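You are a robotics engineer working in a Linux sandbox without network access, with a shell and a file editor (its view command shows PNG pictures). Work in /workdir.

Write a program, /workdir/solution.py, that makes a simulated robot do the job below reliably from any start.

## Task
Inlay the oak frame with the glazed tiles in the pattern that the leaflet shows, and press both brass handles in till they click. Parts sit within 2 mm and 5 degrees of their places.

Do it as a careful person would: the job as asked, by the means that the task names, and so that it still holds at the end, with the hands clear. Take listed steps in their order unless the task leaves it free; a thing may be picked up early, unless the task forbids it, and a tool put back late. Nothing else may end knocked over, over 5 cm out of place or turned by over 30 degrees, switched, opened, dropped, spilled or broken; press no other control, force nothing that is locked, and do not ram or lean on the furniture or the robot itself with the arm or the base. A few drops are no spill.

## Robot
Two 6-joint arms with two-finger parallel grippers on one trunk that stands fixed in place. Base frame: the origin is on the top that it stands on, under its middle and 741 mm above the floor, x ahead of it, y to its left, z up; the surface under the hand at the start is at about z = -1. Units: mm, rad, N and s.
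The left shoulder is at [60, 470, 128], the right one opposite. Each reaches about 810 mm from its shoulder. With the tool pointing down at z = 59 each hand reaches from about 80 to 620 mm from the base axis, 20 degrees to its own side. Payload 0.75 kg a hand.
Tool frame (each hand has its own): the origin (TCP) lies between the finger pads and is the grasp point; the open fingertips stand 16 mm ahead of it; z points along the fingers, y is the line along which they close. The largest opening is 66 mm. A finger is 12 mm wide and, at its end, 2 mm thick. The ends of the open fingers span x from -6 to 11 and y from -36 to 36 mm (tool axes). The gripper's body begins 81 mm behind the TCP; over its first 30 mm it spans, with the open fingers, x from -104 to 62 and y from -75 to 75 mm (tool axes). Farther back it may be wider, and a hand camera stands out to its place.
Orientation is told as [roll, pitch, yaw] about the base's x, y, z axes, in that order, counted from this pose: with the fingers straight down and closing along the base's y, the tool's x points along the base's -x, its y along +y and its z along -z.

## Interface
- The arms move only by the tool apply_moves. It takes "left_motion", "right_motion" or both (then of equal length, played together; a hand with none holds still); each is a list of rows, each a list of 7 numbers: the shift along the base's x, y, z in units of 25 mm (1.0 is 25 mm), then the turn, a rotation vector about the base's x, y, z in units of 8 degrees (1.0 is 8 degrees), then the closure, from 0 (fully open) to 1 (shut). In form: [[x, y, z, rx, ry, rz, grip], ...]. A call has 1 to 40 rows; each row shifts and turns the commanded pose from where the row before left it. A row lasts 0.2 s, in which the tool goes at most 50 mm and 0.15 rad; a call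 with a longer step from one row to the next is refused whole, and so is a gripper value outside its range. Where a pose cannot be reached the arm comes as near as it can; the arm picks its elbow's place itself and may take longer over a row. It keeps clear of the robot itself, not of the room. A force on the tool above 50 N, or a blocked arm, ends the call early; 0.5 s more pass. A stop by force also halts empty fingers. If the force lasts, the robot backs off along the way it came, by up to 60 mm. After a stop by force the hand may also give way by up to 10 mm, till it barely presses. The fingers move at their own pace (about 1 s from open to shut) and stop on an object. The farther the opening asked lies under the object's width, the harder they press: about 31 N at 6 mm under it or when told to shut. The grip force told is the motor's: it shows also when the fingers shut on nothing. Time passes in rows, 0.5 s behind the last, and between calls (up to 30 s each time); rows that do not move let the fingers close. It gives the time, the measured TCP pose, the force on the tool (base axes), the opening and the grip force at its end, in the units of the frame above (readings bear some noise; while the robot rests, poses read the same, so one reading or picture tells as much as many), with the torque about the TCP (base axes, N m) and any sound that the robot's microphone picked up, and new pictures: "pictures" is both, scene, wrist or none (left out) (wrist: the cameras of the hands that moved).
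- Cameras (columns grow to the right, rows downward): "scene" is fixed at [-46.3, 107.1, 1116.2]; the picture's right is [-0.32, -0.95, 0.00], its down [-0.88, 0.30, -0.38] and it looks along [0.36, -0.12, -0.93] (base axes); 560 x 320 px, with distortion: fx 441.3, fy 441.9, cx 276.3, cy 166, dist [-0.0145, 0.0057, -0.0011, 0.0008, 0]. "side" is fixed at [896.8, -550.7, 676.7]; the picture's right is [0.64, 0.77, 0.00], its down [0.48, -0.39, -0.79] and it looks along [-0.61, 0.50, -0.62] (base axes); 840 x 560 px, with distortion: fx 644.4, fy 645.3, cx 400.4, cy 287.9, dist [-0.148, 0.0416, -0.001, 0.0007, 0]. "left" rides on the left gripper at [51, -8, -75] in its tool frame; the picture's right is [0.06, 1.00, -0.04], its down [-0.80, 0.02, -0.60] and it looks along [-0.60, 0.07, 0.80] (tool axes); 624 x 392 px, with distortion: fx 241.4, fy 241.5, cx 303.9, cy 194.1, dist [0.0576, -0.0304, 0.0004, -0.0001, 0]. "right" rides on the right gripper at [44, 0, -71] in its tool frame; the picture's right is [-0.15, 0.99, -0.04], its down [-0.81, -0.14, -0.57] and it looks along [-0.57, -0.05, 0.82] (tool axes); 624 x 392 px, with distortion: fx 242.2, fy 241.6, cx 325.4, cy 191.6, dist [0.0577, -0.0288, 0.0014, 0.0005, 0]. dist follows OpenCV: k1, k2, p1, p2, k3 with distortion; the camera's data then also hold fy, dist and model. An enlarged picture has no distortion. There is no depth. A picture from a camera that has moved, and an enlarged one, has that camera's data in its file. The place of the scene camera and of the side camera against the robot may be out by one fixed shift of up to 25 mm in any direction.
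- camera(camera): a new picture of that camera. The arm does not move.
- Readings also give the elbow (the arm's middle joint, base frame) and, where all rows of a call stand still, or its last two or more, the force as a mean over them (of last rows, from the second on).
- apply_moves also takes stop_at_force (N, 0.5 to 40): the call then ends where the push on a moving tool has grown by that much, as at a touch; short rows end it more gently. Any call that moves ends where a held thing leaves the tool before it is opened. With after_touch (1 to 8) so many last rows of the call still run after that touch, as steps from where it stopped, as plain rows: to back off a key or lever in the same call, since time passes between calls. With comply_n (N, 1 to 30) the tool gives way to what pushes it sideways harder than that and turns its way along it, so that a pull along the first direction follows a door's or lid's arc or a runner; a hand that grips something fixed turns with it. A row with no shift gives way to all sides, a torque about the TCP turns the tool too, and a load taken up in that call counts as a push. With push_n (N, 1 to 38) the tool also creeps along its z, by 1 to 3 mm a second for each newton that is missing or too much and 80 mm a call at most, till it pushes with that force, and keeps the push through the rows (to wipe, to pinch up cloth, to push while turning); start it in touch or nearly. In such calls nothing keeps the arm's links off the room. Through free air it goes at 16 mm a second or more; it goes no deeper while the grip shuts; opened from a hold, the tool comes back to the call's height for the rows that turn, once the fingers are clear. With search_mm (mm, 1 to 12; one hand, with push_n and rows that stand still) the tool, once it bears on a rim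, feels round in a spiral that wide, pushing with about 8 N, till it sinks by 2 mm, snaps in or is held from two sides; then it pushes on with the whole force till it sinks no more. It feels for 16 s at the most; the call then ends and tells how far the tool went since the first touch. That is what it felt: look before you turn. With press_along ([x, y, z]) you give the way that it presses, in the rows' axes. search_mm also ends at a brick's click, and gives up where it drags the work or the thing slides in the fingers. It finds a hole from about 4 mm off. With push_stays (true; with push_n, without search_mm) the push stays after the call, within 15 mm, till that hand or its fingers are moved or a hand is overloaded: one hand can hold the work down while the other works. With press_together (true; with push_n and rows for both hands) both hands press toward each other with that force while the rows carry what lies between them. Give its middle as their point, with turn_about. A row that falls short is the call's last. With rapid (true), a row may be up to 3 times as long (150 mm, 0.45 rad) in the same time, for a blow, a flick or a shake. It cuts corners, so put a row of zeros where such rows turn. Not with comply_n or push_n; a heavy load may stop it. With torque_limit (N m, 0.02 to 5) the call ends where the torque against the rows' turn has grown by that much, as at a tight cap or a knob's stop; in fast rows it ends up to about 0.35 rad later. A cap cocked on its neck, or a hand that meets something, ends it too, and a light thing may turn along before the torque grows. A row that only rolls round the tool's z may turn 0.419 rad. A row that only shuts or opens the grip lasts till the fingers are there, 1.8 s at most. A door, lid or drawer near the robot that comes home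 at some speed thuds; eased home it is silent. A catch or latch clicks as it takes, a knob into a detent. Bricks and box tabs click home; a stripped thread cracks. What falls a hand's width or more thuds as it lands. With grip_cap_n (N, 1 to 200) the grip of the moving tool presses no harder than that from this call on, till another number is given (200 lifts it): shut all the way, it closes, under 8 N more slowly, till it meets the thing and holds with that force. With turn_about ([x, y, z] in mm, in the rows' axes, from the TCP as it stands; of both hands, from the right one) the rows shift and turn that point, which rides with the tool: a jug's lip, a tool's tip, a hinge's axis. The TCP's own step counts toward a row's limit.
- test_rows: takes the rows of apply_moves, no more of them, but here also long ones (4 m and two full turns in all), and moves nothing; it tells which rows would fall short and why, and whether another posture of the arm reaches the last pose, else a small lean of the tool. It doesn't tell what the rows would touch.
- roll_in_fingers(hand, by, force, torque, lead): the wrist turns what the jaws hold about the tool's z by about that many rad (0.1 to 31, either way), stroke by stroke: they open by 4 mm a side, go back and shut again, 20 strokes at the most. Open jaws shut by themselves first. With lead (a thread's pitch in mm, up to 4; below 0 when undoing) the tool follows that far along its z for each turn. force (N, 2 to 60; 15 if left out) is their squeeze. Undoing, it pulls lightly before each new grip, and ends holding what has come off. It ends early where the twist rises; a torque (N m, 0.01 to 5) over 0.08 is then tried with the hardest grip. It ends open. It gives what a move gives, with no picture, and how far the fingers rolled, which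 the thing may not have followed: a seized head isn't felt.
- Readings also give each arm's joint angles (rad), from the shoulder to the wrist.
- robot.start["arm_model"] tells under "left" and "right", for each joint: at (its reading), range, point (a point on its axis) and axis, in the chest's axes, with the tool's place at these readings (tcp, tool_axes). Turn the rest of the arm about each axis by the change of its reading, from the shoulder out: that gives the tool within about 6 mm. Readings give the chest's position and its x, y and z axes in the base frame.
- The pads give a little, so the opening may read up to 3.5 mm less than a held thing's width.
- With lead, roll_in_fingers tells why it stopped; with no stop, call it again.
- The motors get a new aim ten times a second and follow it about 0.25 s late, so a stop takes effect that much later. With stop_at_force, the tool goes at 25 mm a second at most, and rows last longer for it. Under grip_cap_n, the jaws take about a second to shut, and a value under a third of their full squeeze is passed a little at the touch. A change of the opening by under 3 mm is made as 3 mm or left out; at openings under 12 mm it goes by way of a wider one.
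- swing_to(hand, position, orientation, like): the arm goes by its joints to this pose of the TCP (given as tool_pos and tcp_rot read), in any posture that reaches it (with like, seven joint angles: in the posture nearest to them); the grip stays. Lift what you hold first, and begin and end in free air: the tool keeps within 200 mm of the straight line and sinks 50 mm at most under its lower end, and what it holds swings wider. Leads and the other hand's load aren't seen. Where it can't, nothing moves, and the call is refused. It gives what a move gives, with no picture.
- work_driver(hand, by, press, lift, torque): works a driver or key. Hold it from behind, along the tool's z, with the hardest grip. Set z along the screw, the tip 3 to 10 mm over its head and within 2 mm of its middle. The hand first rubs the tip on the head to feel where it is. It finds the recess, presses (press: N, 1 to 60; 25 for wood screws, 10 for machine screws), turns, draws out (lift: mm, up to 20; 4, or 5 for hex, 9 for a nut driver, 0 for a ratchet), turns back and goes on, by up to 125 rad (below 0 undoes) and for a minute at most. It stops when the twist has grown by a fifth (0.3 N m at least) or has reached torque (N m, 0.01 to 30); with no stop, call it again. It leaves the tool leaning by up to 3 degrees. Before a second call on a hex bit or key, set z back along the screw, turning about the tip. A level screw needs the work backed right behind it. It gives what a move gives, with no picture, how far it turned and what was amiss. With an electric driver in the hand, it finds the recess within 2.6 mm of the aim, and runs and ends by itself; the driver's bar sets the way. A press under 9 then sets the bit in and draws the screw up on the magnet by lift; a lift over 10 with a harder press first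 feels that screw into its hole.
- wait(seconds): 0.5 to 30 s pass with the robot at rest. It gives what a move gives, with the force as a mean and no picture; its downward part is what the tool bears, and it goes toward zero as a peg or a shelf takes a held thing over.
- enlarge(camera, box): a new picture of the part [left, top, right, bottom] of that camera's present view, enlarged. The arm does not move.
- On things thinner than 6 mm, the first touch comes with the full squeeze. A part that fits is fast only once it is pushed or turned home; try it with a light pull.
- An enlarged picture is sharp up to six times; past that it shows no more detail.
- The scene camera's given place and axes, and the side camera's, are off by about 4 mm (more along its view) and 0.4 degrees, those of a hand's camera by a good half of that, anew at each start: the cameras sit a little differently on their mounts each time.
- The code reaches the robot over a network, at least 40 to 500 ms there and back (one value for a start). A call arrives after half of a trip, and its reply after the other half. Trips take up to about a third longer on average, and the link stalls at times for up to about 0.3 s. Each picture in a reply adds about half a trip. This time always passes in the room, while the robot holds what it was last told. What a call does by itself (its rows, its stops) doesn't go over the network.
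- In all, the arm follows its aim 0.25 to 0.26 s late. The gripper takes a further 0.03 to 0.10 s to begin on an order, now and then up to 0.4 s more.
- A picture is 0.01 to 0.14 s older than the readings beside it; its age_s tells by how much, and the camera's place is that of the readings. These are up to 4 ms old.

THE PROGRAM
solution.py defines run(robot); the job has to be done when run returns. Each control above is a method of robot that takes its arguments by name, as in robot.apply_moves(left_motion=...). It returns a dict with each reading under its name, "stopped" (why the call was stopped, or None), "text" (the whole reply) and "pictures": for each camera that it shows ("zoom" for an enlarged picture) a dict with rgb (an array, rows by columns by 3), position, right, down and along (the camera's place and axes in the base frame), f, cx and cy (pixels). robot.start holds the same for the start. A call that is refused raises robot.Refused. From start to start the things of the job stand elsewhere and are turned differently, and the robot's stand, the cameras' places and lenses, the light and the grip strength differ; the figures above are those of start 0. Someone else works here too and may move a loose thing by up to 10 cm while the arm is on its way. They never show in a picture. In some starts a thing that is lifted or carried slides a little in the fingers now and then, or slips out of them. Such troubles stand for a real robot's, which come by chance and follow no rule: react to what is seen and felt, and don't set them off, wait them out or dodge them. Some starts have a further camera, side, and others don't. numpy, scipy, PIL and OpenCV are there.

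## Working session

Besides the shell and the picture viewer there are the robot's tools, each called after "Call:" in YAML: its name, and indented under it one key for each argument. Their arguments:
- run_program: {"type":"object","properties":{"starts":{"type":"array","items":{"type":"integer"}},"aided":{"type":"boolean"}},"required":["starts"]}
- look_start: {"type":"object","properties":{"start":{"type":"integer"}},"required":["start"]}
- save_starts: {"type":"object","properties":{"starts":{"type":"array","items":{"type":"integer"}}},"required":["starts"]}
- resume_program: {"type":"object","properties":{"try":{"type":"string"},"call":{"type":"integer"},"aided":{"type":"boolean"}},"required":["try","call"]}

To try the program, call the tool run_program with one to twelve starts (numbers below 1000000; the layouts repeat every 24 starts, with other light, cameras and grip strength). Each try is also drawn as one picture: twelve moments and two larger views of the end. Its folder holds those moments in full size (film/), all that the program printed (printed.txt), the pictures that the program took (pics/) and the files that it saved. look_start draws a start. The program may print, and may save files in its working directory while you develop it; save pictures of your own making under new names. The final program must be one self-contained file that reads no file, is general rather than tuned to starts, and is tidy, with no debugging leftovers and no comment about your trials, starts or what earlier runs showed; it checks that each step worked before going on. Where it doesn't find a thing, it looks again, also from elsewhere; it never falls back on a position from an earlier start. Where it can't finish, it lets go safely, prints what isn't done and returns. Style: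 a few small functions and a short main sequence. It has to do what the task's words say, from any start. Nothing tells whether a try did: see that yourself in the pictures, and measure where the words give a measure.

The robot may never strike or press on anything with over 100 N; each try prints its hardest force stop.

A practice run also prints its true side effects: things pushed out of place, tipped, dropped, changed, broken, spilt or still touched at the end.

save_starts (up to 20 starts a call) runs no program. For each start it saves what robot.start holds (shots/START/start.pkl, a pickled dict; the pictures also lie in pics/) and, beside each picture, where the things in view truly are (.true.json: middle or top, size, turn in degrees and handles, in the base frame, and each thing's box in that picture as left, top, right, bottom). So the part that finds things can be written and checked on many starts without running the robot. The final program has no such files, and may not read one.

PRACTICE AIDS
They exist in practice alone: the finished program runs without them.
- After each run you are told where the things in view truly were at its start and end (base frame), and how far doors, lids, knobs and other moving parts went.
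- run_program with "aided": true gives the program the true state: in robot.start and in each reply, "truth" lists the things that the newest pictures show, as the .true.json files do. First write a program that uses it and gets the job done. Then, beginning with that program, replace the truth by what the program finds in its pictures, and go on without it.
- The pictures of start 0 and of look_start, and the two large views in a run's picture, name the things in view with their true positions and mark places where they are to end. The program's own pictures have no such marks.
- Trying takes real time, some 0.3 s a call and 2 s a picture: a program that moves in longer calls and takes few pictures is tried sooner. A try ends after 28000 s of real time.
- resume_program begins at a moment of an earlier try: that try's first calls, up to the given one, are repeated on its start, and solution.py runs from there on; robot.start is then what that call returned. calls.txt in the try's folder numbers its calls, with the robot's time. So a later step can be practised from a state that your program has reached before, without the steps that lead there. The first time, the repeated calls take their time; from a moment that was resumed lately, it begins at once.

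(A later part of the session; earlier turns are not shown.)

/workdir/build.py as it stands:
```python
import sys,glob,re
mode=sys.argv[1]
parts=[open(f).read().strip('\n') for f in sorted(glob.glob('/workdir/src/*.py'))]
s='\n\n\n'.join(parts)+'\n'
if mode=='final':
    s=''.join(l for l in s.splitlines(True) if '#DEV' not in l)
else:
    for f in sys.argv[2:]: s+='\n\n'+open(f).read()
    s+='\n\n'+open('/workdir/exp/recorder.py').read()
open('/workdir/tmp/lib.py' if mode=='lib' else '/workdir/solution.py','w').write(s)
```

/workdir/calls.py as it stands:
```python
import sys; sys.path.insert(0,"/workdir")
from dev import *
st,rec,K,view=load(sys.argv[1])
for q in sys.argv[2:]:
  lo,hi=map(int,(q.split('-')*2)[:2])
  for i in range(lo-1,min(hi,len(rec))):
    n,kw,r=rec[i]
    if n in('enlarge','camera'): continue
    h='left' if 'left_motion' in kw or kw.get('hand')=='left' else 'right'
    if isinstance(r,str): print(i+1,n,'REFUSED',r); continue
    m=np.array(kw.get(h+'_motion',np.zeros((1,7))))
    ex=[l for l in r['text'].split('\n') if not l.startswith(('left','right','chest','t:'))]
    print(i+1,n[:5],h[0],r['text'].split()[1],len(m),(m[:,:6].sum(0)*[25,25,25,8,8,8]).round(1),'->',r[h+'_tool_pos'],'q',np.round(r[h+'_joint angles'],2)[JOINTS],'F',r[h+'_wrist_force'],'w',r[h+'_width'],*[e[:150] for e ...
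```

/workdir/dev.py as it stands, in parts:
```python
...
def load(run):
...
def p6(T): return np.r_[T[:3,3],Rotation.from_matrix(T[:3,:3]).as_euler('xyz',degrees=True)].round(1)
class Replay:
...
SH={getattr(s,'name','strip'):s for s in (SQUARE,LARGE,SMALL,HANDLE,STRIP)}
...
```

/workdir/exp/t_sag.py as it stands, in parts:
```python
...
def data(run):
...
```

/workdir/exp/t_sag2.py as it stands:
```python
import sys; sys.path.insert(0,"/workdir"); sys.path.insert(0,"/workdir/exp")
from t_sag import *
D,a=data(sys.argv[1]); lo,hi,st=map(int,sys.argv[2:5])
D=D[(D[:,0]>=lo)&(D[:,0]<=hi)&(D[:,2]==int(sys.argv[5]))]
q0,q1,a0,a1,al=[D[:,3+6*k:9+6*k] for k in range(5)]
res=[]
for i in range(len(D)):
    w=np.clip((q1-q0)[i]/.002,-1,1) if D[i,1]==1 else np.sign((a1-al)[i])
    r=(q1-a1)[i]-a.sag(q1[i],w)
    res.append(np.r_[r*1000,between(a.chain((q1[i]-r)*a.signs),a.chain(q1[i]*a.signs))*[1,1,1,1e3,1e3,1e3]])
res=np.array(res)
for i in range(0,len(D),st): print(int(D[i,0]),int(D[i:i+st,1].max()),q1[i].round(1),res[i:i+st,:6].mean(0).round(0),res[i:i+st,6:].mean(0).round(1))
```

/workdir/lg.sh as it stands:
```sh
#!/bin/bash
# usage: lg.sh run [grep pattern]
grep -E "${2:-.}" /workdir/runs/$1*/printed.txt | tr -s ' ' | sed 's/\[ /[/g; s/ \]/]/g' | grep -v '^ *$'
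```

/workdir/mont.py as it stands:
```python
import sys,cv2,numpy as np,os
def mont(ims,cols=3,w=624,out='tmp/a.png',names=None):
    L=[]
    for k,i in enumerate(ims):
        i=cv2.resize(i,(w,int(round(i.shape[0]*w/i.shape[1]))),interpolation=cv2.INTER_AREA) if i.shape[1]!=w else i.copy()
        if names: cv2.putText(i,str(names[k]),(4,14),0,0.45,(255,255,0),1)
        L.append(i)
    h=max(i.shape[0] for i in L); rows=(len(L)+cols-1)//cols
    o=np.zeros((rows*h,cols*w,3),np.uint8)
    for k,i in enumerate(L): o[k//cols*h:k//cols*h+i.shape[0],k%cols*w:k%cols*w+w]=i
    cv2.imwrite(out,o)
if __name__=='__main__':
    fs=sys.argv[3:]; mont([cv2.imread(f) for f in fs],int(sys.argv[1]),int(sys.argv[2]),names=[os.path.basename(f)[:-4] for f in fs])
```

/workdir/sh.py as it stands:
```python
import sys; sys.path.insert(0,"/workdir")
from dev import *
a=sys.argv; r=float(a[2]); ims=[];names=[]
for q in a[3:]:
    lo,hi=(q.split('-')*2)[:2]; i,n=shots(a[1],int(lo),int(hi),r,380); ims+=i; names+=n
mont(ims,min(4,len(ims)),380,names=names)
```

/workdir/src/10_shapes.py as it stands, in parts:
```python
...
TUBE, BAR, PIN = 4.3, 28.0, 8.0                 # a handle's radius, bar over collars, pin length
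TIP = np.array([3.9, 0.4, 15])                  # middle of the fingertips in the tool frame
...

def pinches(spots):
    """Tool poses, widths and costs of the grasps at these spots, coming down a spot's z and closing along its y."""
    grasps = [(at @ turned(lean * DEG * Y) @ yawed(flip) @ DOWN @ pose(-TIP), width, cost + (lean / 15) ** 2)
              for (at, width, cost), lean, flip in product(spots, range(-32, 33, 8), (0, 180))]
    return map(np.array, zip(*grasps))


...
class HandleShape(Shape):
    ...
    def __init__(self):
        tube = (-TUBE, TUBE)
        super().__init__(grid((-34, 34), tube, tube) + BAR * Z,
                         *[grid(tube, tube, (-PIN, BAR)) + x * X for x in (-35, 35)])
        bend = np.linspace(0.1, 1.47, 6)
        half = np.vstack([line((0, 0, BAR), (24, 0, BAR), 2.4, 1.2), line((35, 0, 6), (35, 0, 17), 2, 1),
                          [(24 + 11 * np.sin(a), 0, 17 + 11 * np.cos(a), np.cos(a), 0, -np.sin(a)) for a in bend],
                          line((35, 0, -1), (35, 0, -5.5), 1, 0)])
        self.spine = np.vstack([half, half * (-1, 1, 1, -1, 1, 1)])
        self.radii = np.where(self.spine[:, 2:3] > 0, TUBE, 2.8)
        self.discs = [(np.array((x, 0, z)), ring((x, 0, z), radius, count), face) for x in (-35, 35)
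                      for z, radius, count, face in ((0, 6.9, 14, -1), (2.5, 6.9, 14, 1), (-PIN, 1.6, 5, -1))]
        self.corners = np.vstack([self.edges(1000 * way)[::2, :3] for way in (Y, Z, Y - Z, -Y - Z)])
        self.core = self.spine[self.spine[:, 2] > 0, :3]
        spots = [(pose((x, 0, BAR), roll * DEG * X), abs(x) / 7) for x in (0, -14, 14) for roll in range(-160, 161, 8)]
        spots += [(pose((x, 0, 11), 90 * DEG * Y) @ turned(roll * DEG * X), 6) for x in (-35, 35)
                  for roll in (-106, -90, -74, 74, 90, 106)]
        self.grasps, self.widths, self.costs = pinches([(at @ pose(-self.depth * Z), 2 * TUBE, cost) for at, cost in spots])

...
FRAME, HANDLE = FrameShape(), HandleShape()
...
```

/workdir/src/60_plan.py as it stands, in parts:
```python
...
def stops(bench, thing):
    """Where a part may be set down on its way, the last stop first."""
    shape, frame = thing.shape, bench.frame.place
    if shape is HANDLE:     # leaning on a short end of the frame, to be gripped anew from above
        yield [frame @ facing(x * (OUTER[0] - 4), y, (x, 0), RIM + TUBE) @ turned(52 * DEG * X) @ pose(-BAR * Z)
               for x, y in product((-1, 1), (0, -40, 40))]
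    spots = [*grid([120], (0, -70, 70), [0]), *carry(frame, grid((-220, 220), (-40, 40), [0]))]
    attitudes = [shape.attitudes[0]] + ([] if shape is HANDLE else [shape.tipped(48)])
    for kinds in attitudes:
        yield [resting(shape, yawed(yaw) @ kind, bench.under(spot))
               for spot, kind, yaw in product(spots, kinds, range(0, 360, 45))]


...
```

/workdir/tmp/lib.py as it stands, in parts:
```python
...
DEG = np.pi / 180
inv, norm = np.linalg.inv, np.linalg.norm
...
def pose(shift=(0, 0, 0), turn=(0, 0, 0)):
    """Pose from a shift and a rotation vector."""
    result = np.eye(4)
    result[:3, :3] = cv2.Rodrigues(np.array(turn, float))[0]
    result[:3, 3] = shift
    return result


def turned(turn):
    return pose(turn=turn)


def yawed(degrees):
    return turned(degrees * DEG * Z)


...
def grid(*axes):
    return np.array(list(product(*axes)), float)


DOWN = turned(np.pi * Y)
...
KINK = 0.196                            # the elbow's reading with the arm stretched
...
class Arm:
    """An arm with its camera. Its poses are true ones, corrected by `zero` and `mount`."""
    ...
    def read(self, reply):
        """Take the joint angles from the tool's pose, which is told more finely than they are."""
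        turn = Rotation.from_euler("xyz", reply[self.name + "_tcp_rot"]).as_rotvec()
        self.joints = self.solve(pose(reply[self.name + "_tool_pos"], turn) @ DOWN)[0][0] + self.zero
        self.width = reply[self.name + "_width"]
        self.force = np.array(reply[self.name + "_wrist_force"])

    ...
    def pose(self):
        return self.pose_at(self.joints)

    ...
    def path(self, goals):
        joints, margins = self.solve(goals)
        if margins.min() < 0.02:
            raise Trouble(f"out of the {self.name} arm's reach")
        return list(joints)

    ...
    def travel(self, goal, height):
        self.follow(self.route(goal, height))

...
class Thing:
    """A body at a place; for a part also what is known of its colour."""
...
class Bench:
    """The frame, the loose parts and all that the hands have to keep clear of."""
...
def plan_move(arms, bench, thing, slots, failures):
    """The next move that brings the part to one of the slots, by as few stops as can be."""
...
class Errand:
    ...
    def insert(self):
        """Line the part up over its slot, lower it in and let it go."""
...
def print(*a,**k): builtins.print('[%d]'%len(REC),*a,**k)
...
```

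```bash
cd /workdir && python3 calls.py 015_start24 182-215 | cut -c1-200 | tr -s ' '; OMP_NUM_THREADS=1 python3 exp/t_sag2.py 015_start24 191 215 1 -1 | tr -s ' ' | cut -c1-100
```

```text
182 apply r 264.8 12 [ -4.2 4.2 -24.1 42.6 1.1 -1.9] -> [239.9, -121.9, 42.3] q [ 0.88 0.1 2.3 1.14 0.47 -1.71] F [0.3, -0.3, 2.2] w 7.8
183 apply r 265.6 1 [ 1. 2.6 -4.5 0.4 -0.3 0.1] -> [241.8, -119.3, 38.5] q [ 0.88 0.12 2.3 1.2 0.46 -1.77] F [-0.9, -3.5, 5.3] w 7.8
184 apply r 266.3 1 [-0.2 0.1 -0.1 -0.1 0. -0. ] -> [241.8, -119.1, 38.5] q [ 0.88 0.12 2.3 1.21 0.46 -1.77] F [-0.7, -3.7, 5.0] w 7.8
185 apply r 267.2 1 [-2. -1.7 -2.1 -0.3 0.4 -0.2] -> [241.7, -119.4, 38.2] q [ 0.88 0.12 2.31 1.21 0.46 -1.75] F [0.1, -2.1, 9.2] w 7.8
186 apply r 268.0 1 [ 2.8 4. 3.7 0.5 -0.6 0.2] -> [241.7, -119.3, 38.2] q [ 0.88 0.12 2.31 1.21 0.46 -1.75] F [-2.4, -6.9, 9.0] w 7.8
187 apply r 268.7 1 [-1.8 -1.9 -2.1 -0.3 0.1 0.2] -> [241.9, -118.7, 38.2] q [ 0.88 0.12 2.31 1.21 0.45 -1.76] F [-0.6, -3.1, 6.2] w 7.8
188 apply r 269.5 1 [0.1 2. 2. 0.3 0.2 0.1] -> [241.9, -118.8, 38.1] q [ 0.89 0.12 2.3 1.2 0.45 -1.75] F [-3.7, -8.1, 6.7] w 7.8
189 apply r 270.4 1 [-3.2 -3.6 -3.8 -0.5 0.5 0. ] -> [241.9, -118.7, 38.0] q [ 0.88 0.12 2.31 1.21 0.45 -1.76] F [-0.7, -4.1, 6.8] w 7.8
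190 apply r 271.1 1 [ 1.2 1.4 1.3 0.1 -0.1 0. ] -> [241.6, -119.1, 37.5] q [ 0.88 0.12 2.31 1.2 0.45 -1.75] F [-0.1, -2.5, 5.1] w 7.8
191 apply r 272.3 2 [0. 0. 0. 0. 0. 0.] -> [238.3, -118.6, 34.5] q [ 0.89 0.12 2.31 1.2 0.46 -1.75] F [-1.7, -0.3, 1.3] w 18.9
192 apply r 273.8 4 [ 1.4 -20.7 25.1 0. -0.5 -0. ] -> [238.8, -138.7, 55.3] q [ 0.85 0.03 2.34 1.06 0.51 -1.64] F [1.8, 3.4, -2.2] w 18.9
193 apply r 276.2 9 [ 35.6 26.4 45. -37.5 -7.5 13.5] -> [274.3, -113.9, 101.7] q [ 1.02 0.27 1.64 0.02 1.25 -0.79] F [-2.3, -4.1, -1.8] w 66.0
195 apply r 280.8 15 [ 7.7 -6.7 -8.2 7.4 9.8 -101.6] -> [282.0, -119.0, 87.5] q [0.95 0.22 1.76 0.13 1.08 0.87] F [3.9, 5.9, -0.3] w 66.0
197 apply r 282.9 3 [ -4.1 3.1 -39.6 1. -0.9 -0. ] -> [280.5, -115.6, 58.1] q [0.96 0.25 1.85 0.14 0.92 0.87] F [0.8, -0.2, 2.9] w 18.9
199 apply r 283.8 1 [ 5.2 2.5 0.3 0.1 1.2 -0. ] -> [282.5, -115.0, 54.2] q [0.95 0.26 1.83 0.16 0.93 0.85] F [-3.3, -4.5, -0.1] w 18.9
200 apply r 284.6 1 [-2. -0.3 2.1 0.6 0.4 0.3] -> [281.0, -113.8, 54.8] q [0.95 0.26 1.83 0.17 0.94 0.83] F [-1.3, -1.9, -1.0] w 18.9
201 apply r 285.9 4 [ -0.8 -0.1 -18.7 -1.2 -0.4 -0.2] -> [282.9, -113.5, 44.1] q [0.95 0.29 1.84 0.16 0.91 0.84] F [-2.0, -2.6, 8.2] w 18.4
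202 apply r 286.7 1 [ 0.2 0.4 0.1 0.1 -0. -0. ] -> [282.9, -113.5, 44.1] q [0.95 0.29 1.84 0.16 0.91 0.84] F [-0.6, -1.8, 6.8] w 18.4
203 apply r 287.6 1 [ 1.2 2.5 2. 0.3 -0.3 -0. ] -> [283.5, -112.1, 43.8] q [0.95 0.29 1.84 0.16 0.9 0.84] F [-1.9, -3.4, 7.1] w 18.4
204 apply r 288.3 1 [-0.9 -0.5 5.7 0.8 0.8 0.2] -> [282.1, -112.0, 44.1] q [0.95 0.29 1.84 0.18 0.9 0.83] F [-1.1, 0.2, -0.3] w 18.9
205 apply r 289.1 1 [ 0.3 0.6 -5.8 -0.9 -0.7 -0.2] -> [282.8, -111.9, 43.8] q [0.96 0.29 1.84 0.16 0.9 0.84] F [-1.4, -2.1, 8.3] w 19.0
206 apply r 289.9 1 [-0.8 -0.5 5.6 0.6 0.5 0.2] -> [282.4, -112.1, 44.0] q [0.95 0.29 1.84 0.18 0.9 0.84] F [0.5, -0.6, -0.4] w 19.0
207 apply r 290.6 1 [-1.8 -2.2 -7.9 -1.2 -0.1 -0.1] -> [282.4, -112.1, 43.8] q [0.96 0.29 1.84 0.16 0.9 0.85] F [2.3, 0.9, 9.0] w 18.9
208 apply r 291.8 2 [0. 0. 0. 0. 0. 0.] -> [281.7, -110.5, 44.9] q [0.96 0.29 1.84 0.16 0.9 0.85] F [-0.2, 0.2, 6.1] w 8.2
209 apply r 293.1 4 [ 6.3 4.5 42. 2.1 -1.6 0. ] -> [281.9, -111.5, 67.4] q [0.96 0.25 1.81 0.15 0.97 0.86] F [-0.2, 0.3, -4.3] w 8.2
211 apply r 296.7 14 [38. 4.1 0.9 54.1 6.7 -9.7] -> [324.8, -103.5, 83.0] q [ 0.62 0.26 2.23 1.84 0.84 -0.94] F [1.0, 1.1, 1.5] w 8.2
212 apply l 299.0 9 [ -2.6 -300. 14.7 -0.7 -2.5 0.2] -> [311.6, 120.9, 177.0] q [ 0.7 -0.03 1.96 0.78 0.85 -1.33] F [-3.2, 3.1, -1.0] w 66.0
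213 apply r 299.8 1 [ 1.6 0.9 4.9 0.5 -0.6 0.4] -> [323.4, -103.8, 81.4] q [ 0.62 0.26 2.23 1.83 0.84 -0.93] F [-2.0, -0.5, -1.4] w 8.2
214 apply r 300.6 1 [ 0.7 0.6 0.9 0.4 -0.2 -0.1] -> [323.0, -103.7, 81.9] q [ 0.62 0.26 2.23 1.83 0.85 -0.93] F [-2.3, -1.7, -1.1] w 8.2
215 apply r 301.3 1 [ 0.1 0. 0.4 0.2 -0. 0. ] -> [322.4, -103.7, 82.3] q [ 0.62 0.26 2.23 1.83 0.85 -0.93] F [-1.9, 0.0, -0.5] w 8.2
191 2 [ 0.9 0.1 2.3 1.2 0.5 -1.8] [-6. -5. -1. -3. -2. -5.] [ 3.1 -0.6 2.2 3.6 -9.9 -1.3]
192 4 [ 0.8 0. 2.3 1.1 0.5 -1.6] [-7. -1. 4. -2. 3. -5.] [ 0.7 -2.6 -1.2 -3.7 0.9 0.1]
193 9 [ 1. 0.3 1.6 0. 1.3 -0.8] [ -4. -2. 9. 1. -12. -6.] [ 1.2 -1.1 -1.8 4.5 -1.6 1.1]
195 15 [1. 0.2 1.8 0.1 1.1 0.9] [ -5. 3. -0. 2. 4. -11.] [ 1.1 -1.6 -1.2 -3.8 3.8 5.4]
197 3 [1. 0.2 1.8 0.1 0.9 0.9] [-7. 6. -3. 6. 3. -5.] [ 1.5 -0.9 -1.8 -2.2 7.4 -4.1]
199 1 [0.9 0.3 1.8 0.2 0.9 0.8] [-6. 5. -0. 4. -2. -8.] [ 2. -0.9 -1.8 0.2 2.5 -0.7]
200 1 [1. 0.3 1.8 0.2 0.9 0.8] [ 1. -1. -5. -4. 1. -4.] [ 1.2 1.3 2. 3.2 -7. 7.3]
201 4 [1. 0.3 1.8 0.2 0.9 0.8] [ -9. -0. -2. 4. 4. -10.] [ 2.3 -1.6 0.5 0.8 3. -0.2]
202 1 [1. 0.3 1.8 0.2 0.9 0.8] [-11. -18. -3. 7. 4. -16.] [ 4. 0. 8.7 18.7 -7.2 1.8]
203 1 [1. 0.3 1.8 0.2 0.9 0.8] [ -9. -6. 0. 7. -4. -14.] [ 3.3 -0.4 2.8 11.7 -3.8 0.9]
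204 1 [1. 0.3 1.8 0.2 0.9 0.8] [-7. -2. -1. -2. -3. -4.] [ 3.2 -0.8 1.2 4.3 -5.6 -2.6]
205 1 [1. 0.3 1.8 0.2 0.9 0.8] [ -7. -13. 0. 1. -4. -10.] [ 3.5 0.1 5.6 14.8 -10.9 1.9]
206 1 [1. 0.3 1.8 0.2 0.9 0.8] [-9. -0. -1. 1. -4. -4.] [ 4.1 -1. 0.6 5.1 -3.6 -6.7]
207 1 [1. 0.3 1.8 0.2 0.9 0.9] [ -9. -9. -12. 3. -1. -7.] [ 5.8 2.8 7.4 19.9 -12. -3.4]
208 2 [1. 0.3 1.8 0.2 0.9 0.9] [ -5. -15. -10. 1. -4. -7.] [ 5.1 3.6 9.2 24.6 -17.8 0.5]
209 4 [1. 0.2 1.8 0.1 1. 0.9] [-3. 3. 4. -4. -5. -3.] [ 1.2 -1.5 -2.5 -4.1 -2.4 1.5]
211 14 [ 0.6 0.3 2.2 1.8 0.8 -0.9] [-1. 7. -2. -3. -3. -4.] [ 0.6 -0.5 -3.1 -6.9 -1.4 1.5]
213 1 [ 0.6 0.3 2.2 1.8 0.8 -0.9] [ 1. 1. -4. -11. -16. 6.] [ 1.2 -0.4 -2.7 -16.4 -4.1 -1.9]
214 1 [ 0.6 0.3 2.2 1.8 0.8 -0.9] [ -2. 5. 1. -17. -8. 12.] [ -0.5 -1.8 -4.6 -16.7 7. 2.1]
215 1 [ 0.6 0.3 2.2 1.8 0.9 -0.9] [ -0. -3. 8. -14. -7. 10.] [ -2.5 -2.4 -3.3 -15.2 6.1 2.7]
```

```bash
cd /workdir && cat > exp/t_sag3.py <<'E'
import sys; sys.path.insert(0,"/workdir"); sys.path.insert(0,"/workdir/exp")
from t_sag import *
Ds=[data(r) for r in sys.argv[1:]]; a=Ds[0][1]; D=np.vstack([d for d,_ in Ds])
q0,q1,a0,a1,al=[D[:,3+6*k:9+6*k] for k in range(5)]
p=q1[:,1]+q1[:,2]; t=q1[:,3]; b=q1[:,4]; s=np.sin; c=np.cos
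up=s(q1[:,1]+KINK); fo=s(p); hp=s(p)*c(b)+c(p)*c(t)*s(b); ht=-s(p)*s(t)*s(b); hb=c(p)*s(b)+s(p)*c(t)*c(b)
load_=5.7*up+3.3*fo
for j,cols,fr in ((0,[],[]),(1,[up,fo,hp],[abs(load_)]),(2,[fo,hp],[fo]),(3,[ht],[abs(ht)]),(4,[hb],[abs(hb)]),(5,[],[])):
  for nm,m in (('small',(D[:,1]==1)&(abs(q1-q0)[:,j]>.0015)),('long',(D[:,1]>2)&(abs(a1-al)[:,j]>.002)),('slow',(D[:,1]>2)&(abs(a1-al)[:,j]>.002)&(abs(a1-al).max(1)<.05))):
    m=m&(norm(D[:,-3:],axis=1)<7)
    w=np.sign((q1-q0)[:,j] if nm=='small' else (a1-al)[:,j]); y=(q1-a1)[m,j]*1000
    A=np.array([1+0*w,*cols,w,*[w*f for f in fr]]).T[m]
    x=least_squares(lambda x:A@x-y,np.zeros(A.shape[1]),loss='soft_l1').x
    print(j,nm,m.sum(),x.round(1),'mad',(1.48*np.median(abs(A@x-y))).round(2))
E
OMP_NUM_THREADS=1 python3 exp/t_sag3.py 015_start24 015_start31 014_start24 014_start35| tr -s ' '
```

```text
0 small 171 [-4.3 -1.2] mad 5.78
0 long 267 [-0.1 -2.5] mad 3.08
0 slow 43 [-0.8 -2.3] mad 2.0
1 small 123 [ 1. 12.6 4.9 -0.7 -5.3 -0.2] mad 4.05
1 long 338 [ 2.3 18.6 6.5 3.3 -2.1 -2. ] mad 2.97
1 slow 109 [10.1 19.5 -2.9 0.3 -4.9 -1.5] mad 2.77
2 small 151 [-8.5 15.6 2.2 0.5 -5.7] mad 4.69
2 long 331 [ 2.2 6.7 0.1 -4.9 -3.4] mad 4.3
2 slow 100 [ -0.4 8.6 2.5 -10.6 3.9] mad 3.5
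3 small 367 [-2.8 13.5 -0.6 -1. ] mad 5.64
3 long 276 [-0.4 8.4 -3. -2.3] mad 2.94
3 slow 62 [-1.4 5.8 -1.2 -4.3] mad 2.81
4 small 366 [ 1. 1.2 -3.6 -1.8] mad 3.76
4 long 338 [-0.6 6.8 -4.3 0.7] mad 3.93
4 slow 107 [-0.4 4.2 -4.5 0.7] mad 3.61
5 small 380 [ 1.5 -1.3] mad 5.89
5 long 296 [ 0.4 -4.1] mad 4.97
5 slow 64 [ 0. -3.1] mad 5.59
```

```bash
cd /workdir && ./lg.sh 015_start31 'NEXT|plan|gripped|lowered|TROUBLE|SEAT|again' | awk -F'[][]' '$2>=530' | cut -c1-150 | head -40; echo; ./lg.sh 015_start24 'gripped|lowered|TROUBLE|SEAT|again|inspect|plan' | awk -F'[][]' '($2>=804 && $2<900) || ($2>160 && $2<212)' | cut -c1-150 | head -40
```

```text
[530] plan 0 right cost 21.4 pick [243.1 -213.9 35.3 20.5 29.2 101.7] [0. 0. 0.] put [285.7 -190.6 49.3 -0. -66. 111.]
[532] plan 1 right cost 25.2 pick [316. -211.5 37.5 0. 16.9 93.2] [0. 0. 0.] put [315.8 -206.4 31.9 -0. -30. 95.]
[534] again [1.8 0.1 4.3 -6.3 -6.1 -1.8]
[537] gripped [-0.45 0.04 0.] 7.3 8.6 [0.9 1.9 3.2]
[539] again [-0.3 -0.4 -0.2 0.2 -0.5 -0.8]
[550] NEXT brass handle [281.3 -218.3 15.7 52. 0. -175.] [0.35 1.01] t= 1027.7
[552] plan 0 right cost 12.5 pick [279.5 -199.9 42.4 6.1 0.2 5.3] [0. 0. -1.75] put [322.9 -190. 59.8 64. -0. 5.]
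[554] plan 0 right cost 12.2 pick [279.7 -201.6 41.4 10.3 -0.5 5.9] [0. 0. -1.75] put [322.9 -190. 59.8 64. -0. 5.]
[556] again [-0.2 0.2 0.1 -0.1 -0.1 0.3]
[565] gripped [-0.62 -0.25 -0.48] 0.0 8.6 [0.6 0.2 -0.1]
[567] TROUBLE the handle was not gripped well ['pick']
[633] NEXT brass handle [282.6 -223.3 31.9 96. -0. -173.8] [0.26 0.8] t= None
[635] plan 1 right cost 29.2 pick [313.9 -214.3 24.8 -0.1 -5.3 -83.8] [0. 0. -3.5] put [395.4 -198.8 26.4 0. 38. -85.3]
[637] plan 1 right cost 24.2 pick [317.3 -206.6 35.2 -1.3 -7.3 -84.2] [0. 0. 0.] put [395.4 -198.8 26.4 0. 38. -85.3]
[639] again [-0.7 -0.2 0.1 0. 0.2 -1.]
[644] gripped [0.02 0.44 1.04] 0.0 8.6 [-1.2 -1.2 2.8]
[646] TROUBLE the handle was not gripped well ['pick']
[671] NEXT brass handle [275.4 -227.1 17.8 96. 0. -172.4] [0.28 0.81] t= None
[673] plan 2 right cost 40.2 pick [238.4 -223. 26.5 -1.1 -13.6 -82.1] [0. 0. -1.75] put [149.2 49.1 13.2 0. -14. 45.]
[675] plan 2 right cost 40.2 pick [235.6 -220.4 33.5 2.3 9. -81.] [0. 3. 0.] put [103.6 -33.6 11.8 0. 10. -45.]
[677] again [1.5 -0.6 0.3 0.8 0.1 1.1]
[680] gripped [-0.03 -0.16 -0.29] 0.0 8.6 [-0.3 -0.6 6.9]
[682] TROUBLE the handle was not gripped well ['pick']
[747] NEXT brass handle [283.9 -226.7 19.3 97.8 1.5 -171.8] [0.26 0.84] t= None
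[749] plan 1 right cost 30.5 pick [316.1 -211.8 25.4 -0.5 -14.6 -82.2] [0. 0. -3.5] put [395.3 -197.4 28. 0. 30. -85.3]
[751] TROUBLE a handle is not where it was seen ['approach', 'inspect']
[817] NEXT brass handle [341.1 -182.6 16.7 0.1 -0.8 8.6] [0.46 1.03] t= None
[822] SEAT brass handle at [-133. 0.] 1.52 8.49 [0.8 0.3 -5.5 1. -4. 0.2] F0.90 [-0.6 1.3 1.9 0.2 0.2 -0.2] F0.91 [-1.5 1.4 -0.1 0.2 0.1 -0.2]
[851] SEAT brass handle at [-133. 0.] 2.71 7.94 [0. 0.6 -4.8 1.1 -4.3 -2.4] F0.91 [1. 0.7 -0.5 0.1 -0. 0.1] F0.92 [-1.3 2. -0.6 0.2 0.1 -0.1]
[880] SEAT brass handle at [-133. 0.] 2.65 7.76 [0.2 0.5 -4.6 1.3 -4.2 -2.9] F0.93 [1.3 1.4 -0.8 -0. 0.1 0.2] F0.92 [-1.3 2.5 0.1 0.1 0.1 -0.]
[909] SEAT brass handle at [-133. 0.] 3.13 8.82 [0.3 -0.1 -5.3 1.7 -4.7 -2.3] F0.64 [0.2 -1.2 2.4 0.1 -0.1 0.1] F0.91 [-0.1 3. -0.4 0.2 0.1 0.1]
[935] TROUBLE the brass handle at [-133. 0.] does not go home ['seat']

[166] inspect r 0.94 [273.2 -140.7 18. 95.2 0.8 175.2] [0.3 0.2 -1.7 0. 0. 0.] [0.39 1.05]
[166] plan 1 right cost 28.1 pick [309.7 -128.2 25.1 -0.8 5.2 85.1] [0. 0. -1.75] put [309.9 -118.9 31.3 0. -38. 88.4]
[168] inspect r 0.87 [274.2 -140.8 17.8 94.5 -0.4 175.4] [-0.3 0.3 -1.2 0. 0. 0.] [0.41 1.06]
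[168] plan 1 right cost 28.6 pick [241. -122.6 24.9 0.4 4.5 85.4] [0. 0. -1.75] put [240. -116.9 31.3 0. -38. 88.4]
[170] again [0.5 0.1 0.1 -0.3 1. -0.1]
[179] gripped [0.53 -1. -0.66] 7.8 8.6 [0.9 -0.8 -0.3]
[181] again [-0.2 -0.3 -0.4 1.2 -0.4 -0.2]
[194] inspect r 0.91 [276.7 -128. 18.4 55.7 -1. 178.4] [-0.1 0.6 -2.4 0. 0. 0.] [0.41 1.11]
[194] plan 0 right cost 12.7 pick [281.7 -106.5 41.9 8.3 1. -1.6] [0. 0. -1.75] put [318.9 -101.3 59.9 64. 0. -1.6]
[196] inspect r 0.87 [276.1 -127.9 18.5 53.4 0.6 178.3] [0.9 -0.2 -2.9 0. 0. 0.] [0.42 1.18]
[196] plan 0 right cost 10.1 pick [280.3 -107.3 43.1 10.6 -0.6 -1.7] [0. 0. 0.] put [318.9 -101.3 59.9 64. 0. -1.6]
[198] again [-0.6 -0.5 0.1 0.4 1.4 0.5]
[208] gripped [-1.84 -0.11 -0.93] 8.2 8.6 [-0.2 0.2 6.1]
[210] again [-0.7 -0.4 0.5 0.4 0.5 0.1]
[804] inspect l 0.88 [471.1 71.1 18. 95.1 0.7 56.9] [0. -0.1 -0.2 0. 0. 0.] [0.42 1.2]
[804] plan 1 left cost 32.4 pick [501.3 92.8 24.8 -0.7 -2.9 -33.1] [0. 0. -3.5] put [399.1 197.7 30.3 -0. -46. -91.7]
[806] again [-0.1 0.2 0. -0.1 0.2 0.1]
[809] gripped [0.21 -0.61 -0.85] 8.0 8.6 [-7.7 8.9 3.1]
[811] again [0.8 -0.2 -1. 0.1 -0.7 1.]
[825] inspect r 0.89 [278.1 -130.7 17. 56.1 -0.8 178.2] [-0. 0.3 -1.2 0. 0. 0.] [0.41 1.12]
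[825] plan 0 right cost 14.8 pick [283. -109.1 40.5 7.9 0.8 -1.8] [0. 0. -3.5] put [319.3 -100.4 59.9 64. 0. -1.7]
[827] inspect r 0.86 [278.2 -130.3 17. 53.3 0.3 178.1] [0.5 -0.1 -1.4 0. 0. 0.] [0.41 1.13]
[827] plan 0 right cost 12.1 pick [282.6 -109.8 41.5 10.7 -0.3 -1.9] [0. 3. 0.] put [319.3 -100.4 59.9 64. 0. -1.7]
[829] again [-0.3 -0.2 -0. 0.2 0.7 0.3]
[838] gripped [0.48 1.03 -1.38] 8.2 8.6 [-1.8 -0.5 8.3]
[840] again [-0.2 -0.2 0.1 -0.3 0.2 0.4]
[866] lowered [1.11 1.57] [-0.8 -0.3 1.5 -0.6 0. 0.5] [-1.5 -1.3 -1.]
[870] SEAT brass handle at [-133. 0.] 2.57 2.82 [-0.5 -0.9 2.2 -0.1 -0.8 2.2] F0.89 [0.4 0.6 -0.2 0. 0. -0.3] F0.96 [-0.6 0.3 -0.9 0. -0.1 -0.3]
[890] SEAT brass handle at [-133. 0.] 2.98 3.83 [-0. -0.1 2.6 -0.5 -1.7 3.9] F0.95 [0.4 0.4 0.1 0.1 -0. -0.2] F0.88 [-0.3 0.4 -0.5 0.1 -0.1 -0.2]
```

```bash
cd /workdir && ./lg.sh 015_start31 'inspect' | awk -F'[][]' '$2>=445' | cut -c1-100; python3 sh.py 015_start31 60 449-452 554-557 635-640 675-678 >/dev/null; python3 calls.py 015_start31 557-566 | tr -s ' '| cut -c1-170
```

```text
[449] inspect r 0.78 [278.8 -231.6 17. 51.6 0.4 -175.5] [0.4 0.1 -1.5 0. 0. 0.] [0.36 1.05]
[530] inspect r 0.89 [277.4 -233.1 31.8 96.5 -1.9 -176.7] [3.8 -1.7 -13.1 0. 0. 0.] [0.47 1.02]
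[532] inspect r 0.68 [281.7 -231.4 32.9 98.9 -0. -176.8] [0.3 -3.8 -15.5 0. 0. 0.] [0.45 0.88]
[552] inspect r 0.83 [277.6 -222.7 19.7 57.9 -0.2 -174.7] [-0.2 0.9 -4.4 0. 0. 0.] [0.36 1.05]
[554] inspect r 0.76 [278.2 -222.6 17. 53.7 0.5 -174.1] [0.2 -0. -0.5 0. 0. 0.] [0.37 1.06]
[635] inspect r 0.88 [280.4 -225.8 17.6 95.3 -0.1 -173.8] [0.3 -0. -1.2 0. 0. 0.] [0.35 1.]
[637] inspect r 0.63 [283.5 -218. 29. 97.3 -1.3 -174.4] [-3.3 -8.2 -13.3 0. 0. 0.] [0.37 1.03]
[673] inspect r 0.85 [274.6 -228.2 18.4 95.7 -1.1 -172.4] [0.2 0.1 -0.7 0. 0. 0.] [0.36 1.05]
[675] inspect r 0.58 [271.4 -218.9 29. 97. 2.3 -171.4] [4.8 -9.1 -12.2 0. 0. 0.] [0.32 0.89]
[749] inspect r 0.82 [283.1 -226.5 18.4 96.6 -0.5 -172.3] [0. 0. 0. 0. 0. 0.] [0.35 1.02]
[751] TROUBLE a handle is not where it was seen ['approach', 'inspect']
[819] inspect r 0.84 [341.7 -179.5 24.2 1. -2.8 8.5] [0. 0. 0. 0. 0. 0.] [0.36 1.05]
557 apply r 1039.6 1 [-0.2 1.4 -3.5 -0.1 -0.2 -0.2] -> [282.6, -202.4, 55.7] q [0.8 0.05 2.13 0.18 0.83 0.53] F [-1.9, -2.5, 6.9] w 17.9
558 apply r 1041.5 5 [ -0.9 2.7 -12.5 0.1 0.3 -0.2] -> [284.3, -201.5, 44.5] q [0.8 0.08 2.15 0.19 0.78 0.52] F [0.2, -3.4, 7.6] w 17.6
559 apply r 1042.6 1 [ 4.3 3.3 3.4 0.4 -0.8 0.2] -> [284.7, -201.4, 44.0] q [0.8 0.08 2.15 0.18 0.78 0.53] F [-3.1, -5.3, 4.7] w 17.9
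560 apply r 1043.7 1 [-2.8 -1. -2. -0.1 0.5 0. ] -> [284.8, -200.4, 43.8] q [0.8 0.08 2.15 0.18 0.78 0.53] F [-1.3, -4.4, 5.8] w 17.6
561 apply r 1044.7 1 [-0.2 -0.7 4.3 0.6 0.3 0.2] -> [283.3, -199.8, 44.2] q [0.8 0.08 2.15 0.2 0.78 0.52] F [0.8, -0.6, 0.8] w 18.1
562 apply r 1045.8 1 [ 0.2 0.4 -4.6 -0.8 -0.4 -0.1] -> [283.4, -200.1, 43.2] q [0.8 0.08 2.15 0.19 0.78 0.52] F [-2.5, -5.3, 5.9] w 18.1
563 apply r 1046.8 1 [-0.5 -0.1 3.9 0.9 0.5 0.2] -> [283.2, -199.6, 43.4] q [0.8 0.08 2.15 0.2 0.78 0.51] F [1.3, 0.1, 0.3] w 17.9
564 apply r 1047.8 1 [-0.1 0. 0.1 0. 0.1 0. ] -> [283.0, -199.4, 43.5] q [0.8 0.08 2.15 0.2 0.78 0.51] F [1.6, -0.6, 0.7] w 17.9
565 apply r 1049.3 2 [0. 0. 0. 0. 0. 0.] -> [281.6, -198.2, 43.7] q [0.8 0.08 2.15 0.21 0.78 0.51] F [0.6, 0.2, -0.1] w 0.0
566 apply r 1050.8 2 [0. 0. 0. 0. 0. 0.] -> [281.6, -199.1, 43.9] q [0.8 0.08 2.15 0.21 0.78 0.5 ] F [-0.6, -1.8, 0.0] w 18.8
```

View /workdir/tmp/a.png

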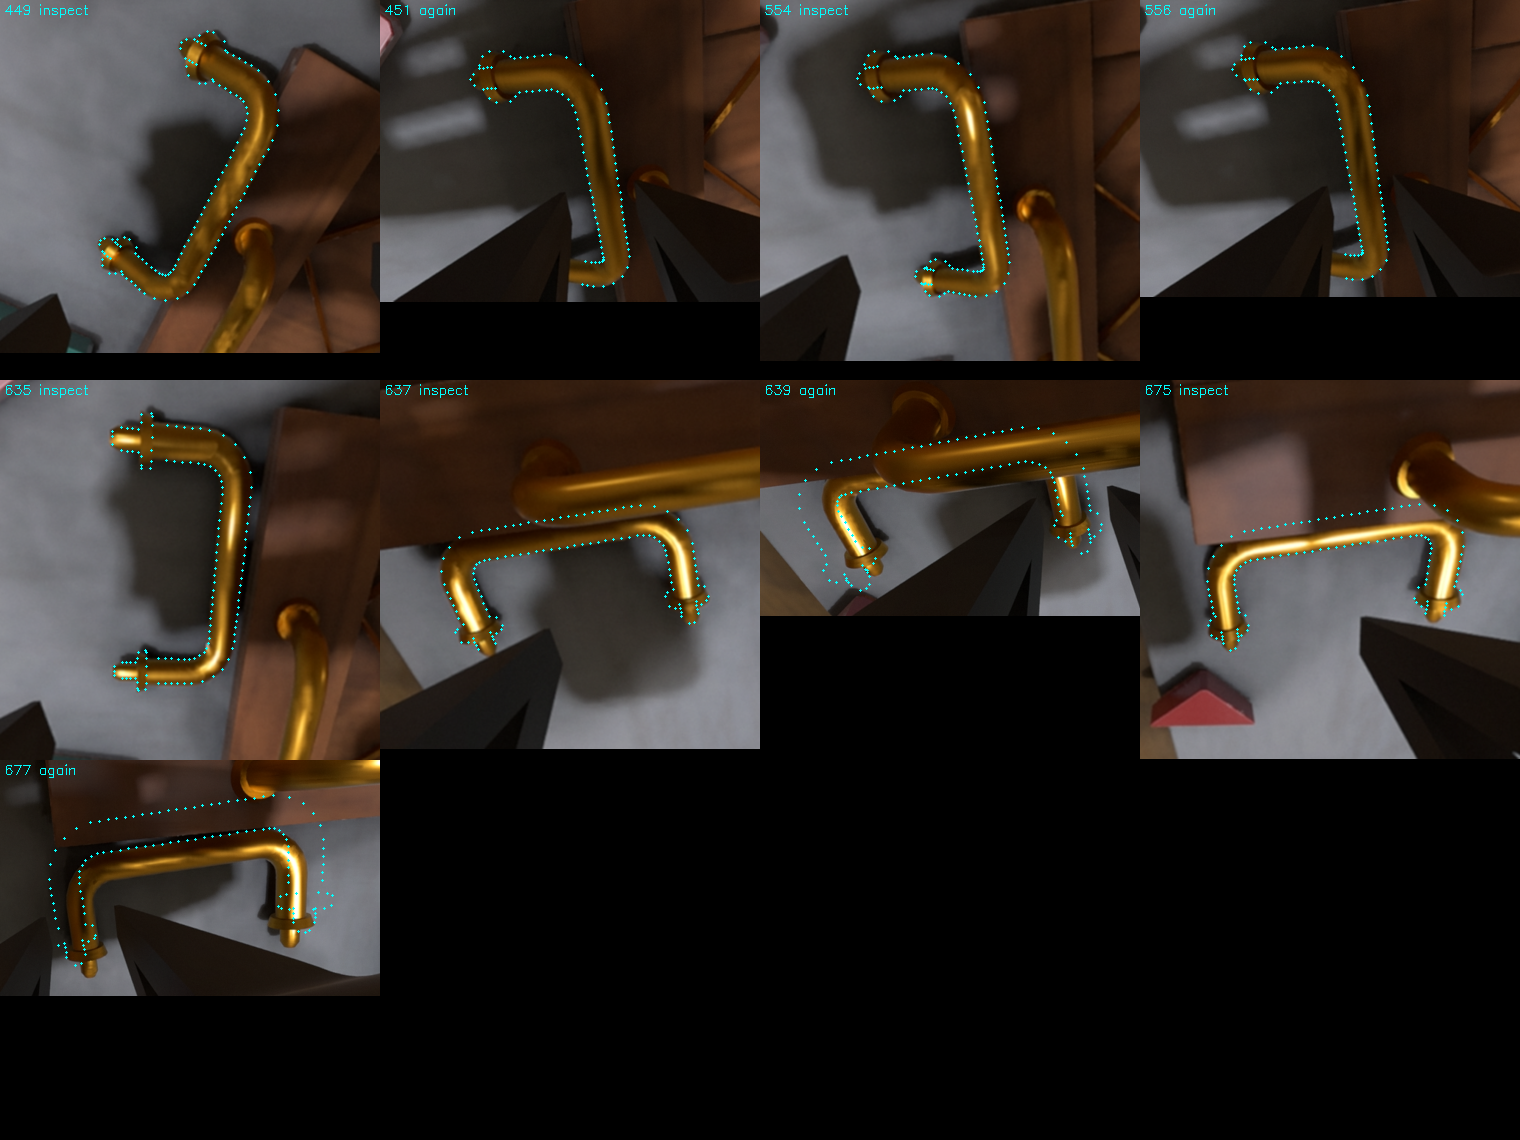

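```bash
cd /workdir
python3 - <<'E'
import sys; sys.path.insert(0,'/workdir')
from dev import *
st,rec,K,view=load('015_start31')
for i,(n,kw,r) in enumerate(rec):
    if isinstance(r,dict) and 'heard' in r['text']: print(i+1,[ (k,v) for k,v in r.items() if not k.startswith(('left','right','chest','text'))])
E
cat exp/t_plan.py
python3 - <<'E'
p='/workdir/src/10_shapes.py'; s=open(p).read()
s=s.replace('''def pinches(spots):
    """Tool poses, widths and costs of the grasps at these spots, coming down a spot's z and closing along its y."""
    grasps = [(at @ turned(lean * DEG * Y) @ yawed(flip) @ DOWN @ pose(-TIP), width, cost + (lean / 15) ** 2)''','''def pinches(spots, depth=0.0):
    """Tool poses, widths and costs of grasps that come down each spot's z, `depth` past it, and close along its y."""
    grasps = [(at @ turned(lean * DEG * Y) @ yawed(flip) @ DOWN @ pose(depth * Z - TIP), width, cost + (lean / 15) ** 2)''')
s=s.replace('''pinches([(at @ pose(-self.depth * Z), 2 * TUBE, cost) for at, cost in spots])''','''pinches([(at, 2 * TUBE, cost) for at, cost in spots], self.depth)''')
open(p,'w').write(s)
p='/workdir/src/60_plan.py'; s=open(p).read()
a=s.index("    if shape is HANDLE:     # leaning"); b=s.index("    spots = [*grid([120]")
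s=s[:a]+s[b:]
open(p,'w').write(s)
E
```

```text
287 [('stopped', None), ('t', 504.6), ('heard', 'snap'), ('truth', [{'name': 'red square tile', 'centre': [416.0, -416.0, 16.0], 'size': [50.0, 50.0, 13.0], 'yaw': 34.0, 'tilt': 0, 'foot_top_z': [10.0, 23.0]}, {'name': 'red square tile', 'centre': [426.0, -560.0, 4.0], 'size': [50.0, 50.0, 13.0], 'yaw': -175.0, 'tilt': 0, 'foot_top_z': [-2.0, 11.0]}, {'name': 'yellow square tile', 'centre': [248.0, -381.0, 16.0], 'size': [50.0, 50.0, 13.0], 'yaw': 33.0, 'tilt': 0, 'foot_top_z': [10.0, 23.0]}, {'name': 'yellow square tile', 'centre': [354.0, 282.0, 16.0], 'size': [50.0, 50.0, 13.0], 'yaw': 96.0, 'tilt': 0, 'foot_top_z': [10.0, 23.0]}, {'name': 'teal square tile', 'centre': [286.0, 367.0, 16.0], 'size': [50.0, 50.0, 13.0], 'yaw': -92.0, 'tilt': 0, 'foot_top_z': [10.0, 23.0]}, {'name': 'teal square tile', 'centre': [151.0, 282.0, 12.0], 'size': [50.0, 50.0, 13.0], 'yaw': -50.0, 'tilt': 14, 'foot_top_z': [-3.0, 27.0]}, {'name': 'teal square tile', 'centre': [235.0, 152.0, 16.0], 'size': [50.0, 50.0, 13.0], 'yaw': -167.0, 'tilt': 0, 'foot_top_z': [10.0, 23.0]}, {'name': 'teal square tile', 'centre': [386.0, -242.0, 16.0], 'size': [50.0, 50.0, 13.0], 'yaw': 91.0, 'tilt': 0, 'foot_top_z': [10.0, 23.0]}, {'name': 'white large triangle tile', 'centre': [522.0, -331.0, 16.0], 'size': [65.0, 32.0, 13.0], 'yaw': -143.0, 'tilt': 0, 'foot_top_z': [10.0, 23.0]}, {'name': 'white large triangle tile', 'centre': [474.0, 262.0, 16.0], 'size': [65.0, 32.0, 13.0], 'yaw': -138.0, 'tilt': 0, 'foot_top_z': [10.0, 23.0]}, {'name': 'white large triangle tile', 'centre': [319.0, -366.0, 16.0], 'size': [65.0, 32.0, 13.0], 'yaw': -77.0, 'tilt': 0, 'foot_top_z': [10.0, 23.0]}, {'name': 'white large triangle tile', 'centre': [229.0, 237.0, 16.0], 'size':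 [65.0, 32.0, 13.0], 'yaw': 79.0, 'tilt': 0, 'foot_top_z': [10.0, 23.0]}, {'name': 'yellow large triangle tile', 'centre': [558.0, -393.0, 4.0], 'size': [65.0, 32.0, 13.0], 'yaw': 25.0, 'tilt': 0, 'foot_top_z': [-2.0, 11.0]}, {'name': 'yellow large triangle tile', 'centre': [491.0, -70.0, 16.0], 'size': [65.0, 32.0, 13.0], 'yaw': 66.0, 'tilt': 0, 'foot_top_z': [10.0, 23.0]}, {'name': 'red small triangle tile', 'centre': [468.0, -248.0, 16.0], 'size': [31.0, 31.0, 13.0], 'yaw': -165.0, 'tilt': 0, 'foot_top_z': [10.0, 23.0]}, {'name': 'red small triangle tile', 'centre': [455.0, 339.0, 16.0], 'size': [31.0, 31.0, 13.0], 'yaw': -57.0, 'tilt': 0, 'foot_top_z': [10.0, 23.0]}]), ('pictures', {})]
import sys; sys.path.insert(0,"/workdir")
from dev import *
import dev
S={getattr(s,'name','strip'):s for s in (SQUARE,LARGE,SMALL,HANDLE,STRIP)}
for run in sys.argv[1:]:
    st,rec,K,view=load(run); fr=K[0]['frame']; v=view([k for k in K if k['tag']=='scan'][0])
    R=Replay(run); arms=[Arm(R,'left'),Arm(R,'right')]
    for a in arms: a.zero,a.mount=K[0]['arms'][a.name]
    b=Bench(fr,v)
    for n,p,t in pickle.load(open('tmp/loose_%s.pkl'%run,'rb')): b.loose.append(Thing(S[n],p)); b.loose[-1].tint=t
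    print(run,p6(fr))
    out=[]
    dev.print=lambda *a: out.append(a)
    for c,shape,_ in STEPS:
        while True:
            slots=[s for s in b.slots if not s.filled and s.colour==c and s.shape is shape]
            th=sorted([t for t in b.loose if t.shape is shape],key=lambda t:(t.colour!=c)+(t.colour not in (c,'white')))
            if not slots or not th: break
            th=th[0]
            for k in range(4):
                t=time.time(); out.clear()
                try: pl=plan_move(arms,b,th,slots)
                except Trouble as e: print('  ',e,p6(th.place),'%.1fs'%(time.time()-t)); break
                if out[0][1] or out[0][4]>6 or shape is HANDLE: print('  ',c,shape.name[:5],*out[0][1:],'%.1fs'%(time.time()-t))
                th.place=pl.goal
                if pl.slot: pl.slot.filled=True; break
            b.loose.remove(th)
```

```bash
cd /workdir && cat > exp/t_plan2.py <<'E'
import sys; sys.path.insert(0,"/workdir")
from dev import *
import dev
S=SH
for run in sys.argv[1:]:
    st,rec,K,view=load(run); fr=K[0]['frame']; v=view([k for k in K if k['tag']=='scan'][0])
    R=Replay('015_start24'); arms=[Arm(R,'left'),Arm(R,'right')]
    for a in arms: a.zero,a.mount=K[0]['arms'][a.name]
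    b=Bench(fr,v)
    for n,p,t in pickle.load(open('tmp/loose_%s.pkl'%run,'rb')):
        if n in('handle','strip'): b.loose.append(Thing(S[n],p))
    for s in b.slots[:-2]: s.filled=True
    print(run,p6(fr))
    out=[]
    dev.print=lambda *a: out.append(a)
    for th in [t for t in b.loose if t.shape is HANDLE][:2]:
        slots=[s for s in b.slots if not s.filled]; print(' H',p6(th.place))
        for k in range(4):
            t=time.time(); out.clear()
            try: pl=plan_move(arms,b,th,slots,0)
            except Trouble as e: print('  ',e,'%.1fs'%(time.time()-t)); break
            o=out[0]; print('  ',o[1],o[2],o[4],o[6].round(),o[7],o[9].round(),'%.1fs'%(time.time()-t))
            th.place=pl.goal
            if pl.slot: pl.slot.filled=True; break
        b.loose.remove(th)
E
ls tmp/loose*; OMP_NUM_THREADS=1 python3 exp/t_plan2.py 012_start24 012_start26 012_start27 012_start29 012_start31 012_start32 012_start33| tr -s ' ' | sed 's/\. / /g'
```

```text
tmp/loose_012_start24.pkl
tmp/loose_012_start26.pkl
tmp/loose_012_start27.pkl
tmp/loose_012_start29.pkl
tmp/loose_012_start30.pkl
tmp/loose_012_start31.pkl
tmp/loose_012_start32.pkl
tmp/loose_012_start33.pkl
tmp/loose_012_start34.pkl
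tmp/loose_012_start35.pkl
012_start24 [318.7 39.3 20.4 0 0 88.4]
 H [470.5 71.7 18.1 96 0 56.7]
 1 left 39.3 [ 490 54 23 8 -0 -123.] [ 0 0 -4.76] [375 263 23 8 -0 -45.] 21.9s
 0 left 28.0 [343 285 21 -0 38 45.] [ 0 0 -4.76] [357 176 47 0 -58 -92.] 0.8s
 H [ 505.5 -167.4 17.9 96 -0 -91.8]
 0 right 29.5 [ 486 -201 21 0 38 178.] [ 0 0 -4.76] [280 -97 47 0 -58 88.] 0.4s
012_start26 [300 37.9 20.2 0 0 90.6]
 H [443.3 63.4 16.5 96 0 -59.1]
 1 left 39.0 [421 46 22 -0 0 -59.] [ 0 0 -4.76] [349 252 23 0 0 45.] 27.7s
 0 left 28.2 [364 281 21 -0 38 -45.] [ 0 0 -4.76] [333 176 47 0 -58 -89.] 0.6s
012_start27 [296 -64.2 16.6 0 0 93.2]
 H [ 443.7 -65.1 12.5 96 -0 -174.4]
 1 right 41.7 [ 423 -39 18 0 -0 -174.] [ 0 0 -4.76] [ 370 -278 19 0 0 45.] 25.0s
 0 right 28.1 [ 325 -309 17 -0 38 -45.] [ 0 0 -4.76] [ 339 -200 44 0 -58 93.] 0.8s
012_start29 [319.7 13.8 21.8 0 0 93.6]
 H [520.8 -1.9 18.2 99.1 -4.1 -76 ]
 1 right 40.7 [ 514 -41 26 -12 9 -165.] [0 0 0.] [ 293 -171 26 -16 6 -0.] 22.4s
 0 right 28.0 [ 297 -244 22 -0 38 -0.] [ 0 0 -4.76] [ 364 -121 49 0 -58 94.] 0.6s
 H [461.5 118.1 20.1 -0.5 2.1 148.7]
 0 left 2.7 [463 116 56 0 -2 -31.] [0 0 0.] [315 146 66 0 -0 4.] 0.4s
012_start31 [306.8 -57.9 18 0 0 94.6]
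 H [ 466.7 -151.1 13.5 96 -0 -20.3]
 1 right 43.7 [ 432 -145 20 -0 2 70.] [ 0 0 -3.5] [ 333 -292 22 0 2 135.] 18.9s
 0 right 28.0 [ 341 -301 18 -0 38 -45.] [ 0 0 -4.76] [ 353 -192 45 0 -58 95.] 0.7s
 H [358.1 156.8 12 96 0 104.2]
 no way was found to move the brass handle 23.1s
012_start32 [315.8 34.1 14.9 0 0 86.6]
 H [477.2 60.8 10.3 96 0 -31 ]
 1 left 44.3 [ 439 66 17 -0 6 -121.] [ 0 0 -4.76] [288 221 19 -0 6 -0.] 23.3s
 0 left 27.9 [292 291 15 -0 38 -0.] [ 0 0 -4.76] [358 170 42 0 -58 -93.] 0.6s
012_start33 [289.7 64.5 18.7 0 0 92 ]
 H [450.6 193.2 15.3 95.6 1.3 161.9]
 1 left 37.7 [463 218 21 0 -1 -18.] [ 0 0 -4.76] [333 291 21 -0 -0 -45.] 26.0s
 0 left 28.1 [300 312 19 -0 38 45.] [ 0 0 -4.76] [320 203 46 0 -58 -88.] 0.7s
 H [ 483.7 -118.6 13.7 96 0 -90.6]
 1 right 44.7 [ 475 -154 21 0 -6 -1.] [ 0 0 -4.76] [ 277 -126 24 0 -6 135.] 23.6s
 0 right 28.3 [ 234 -184 19 -0 38 -45.] [ 0 0 -4.76] [330 -72 46 0 -58 92.] 0.7s
```

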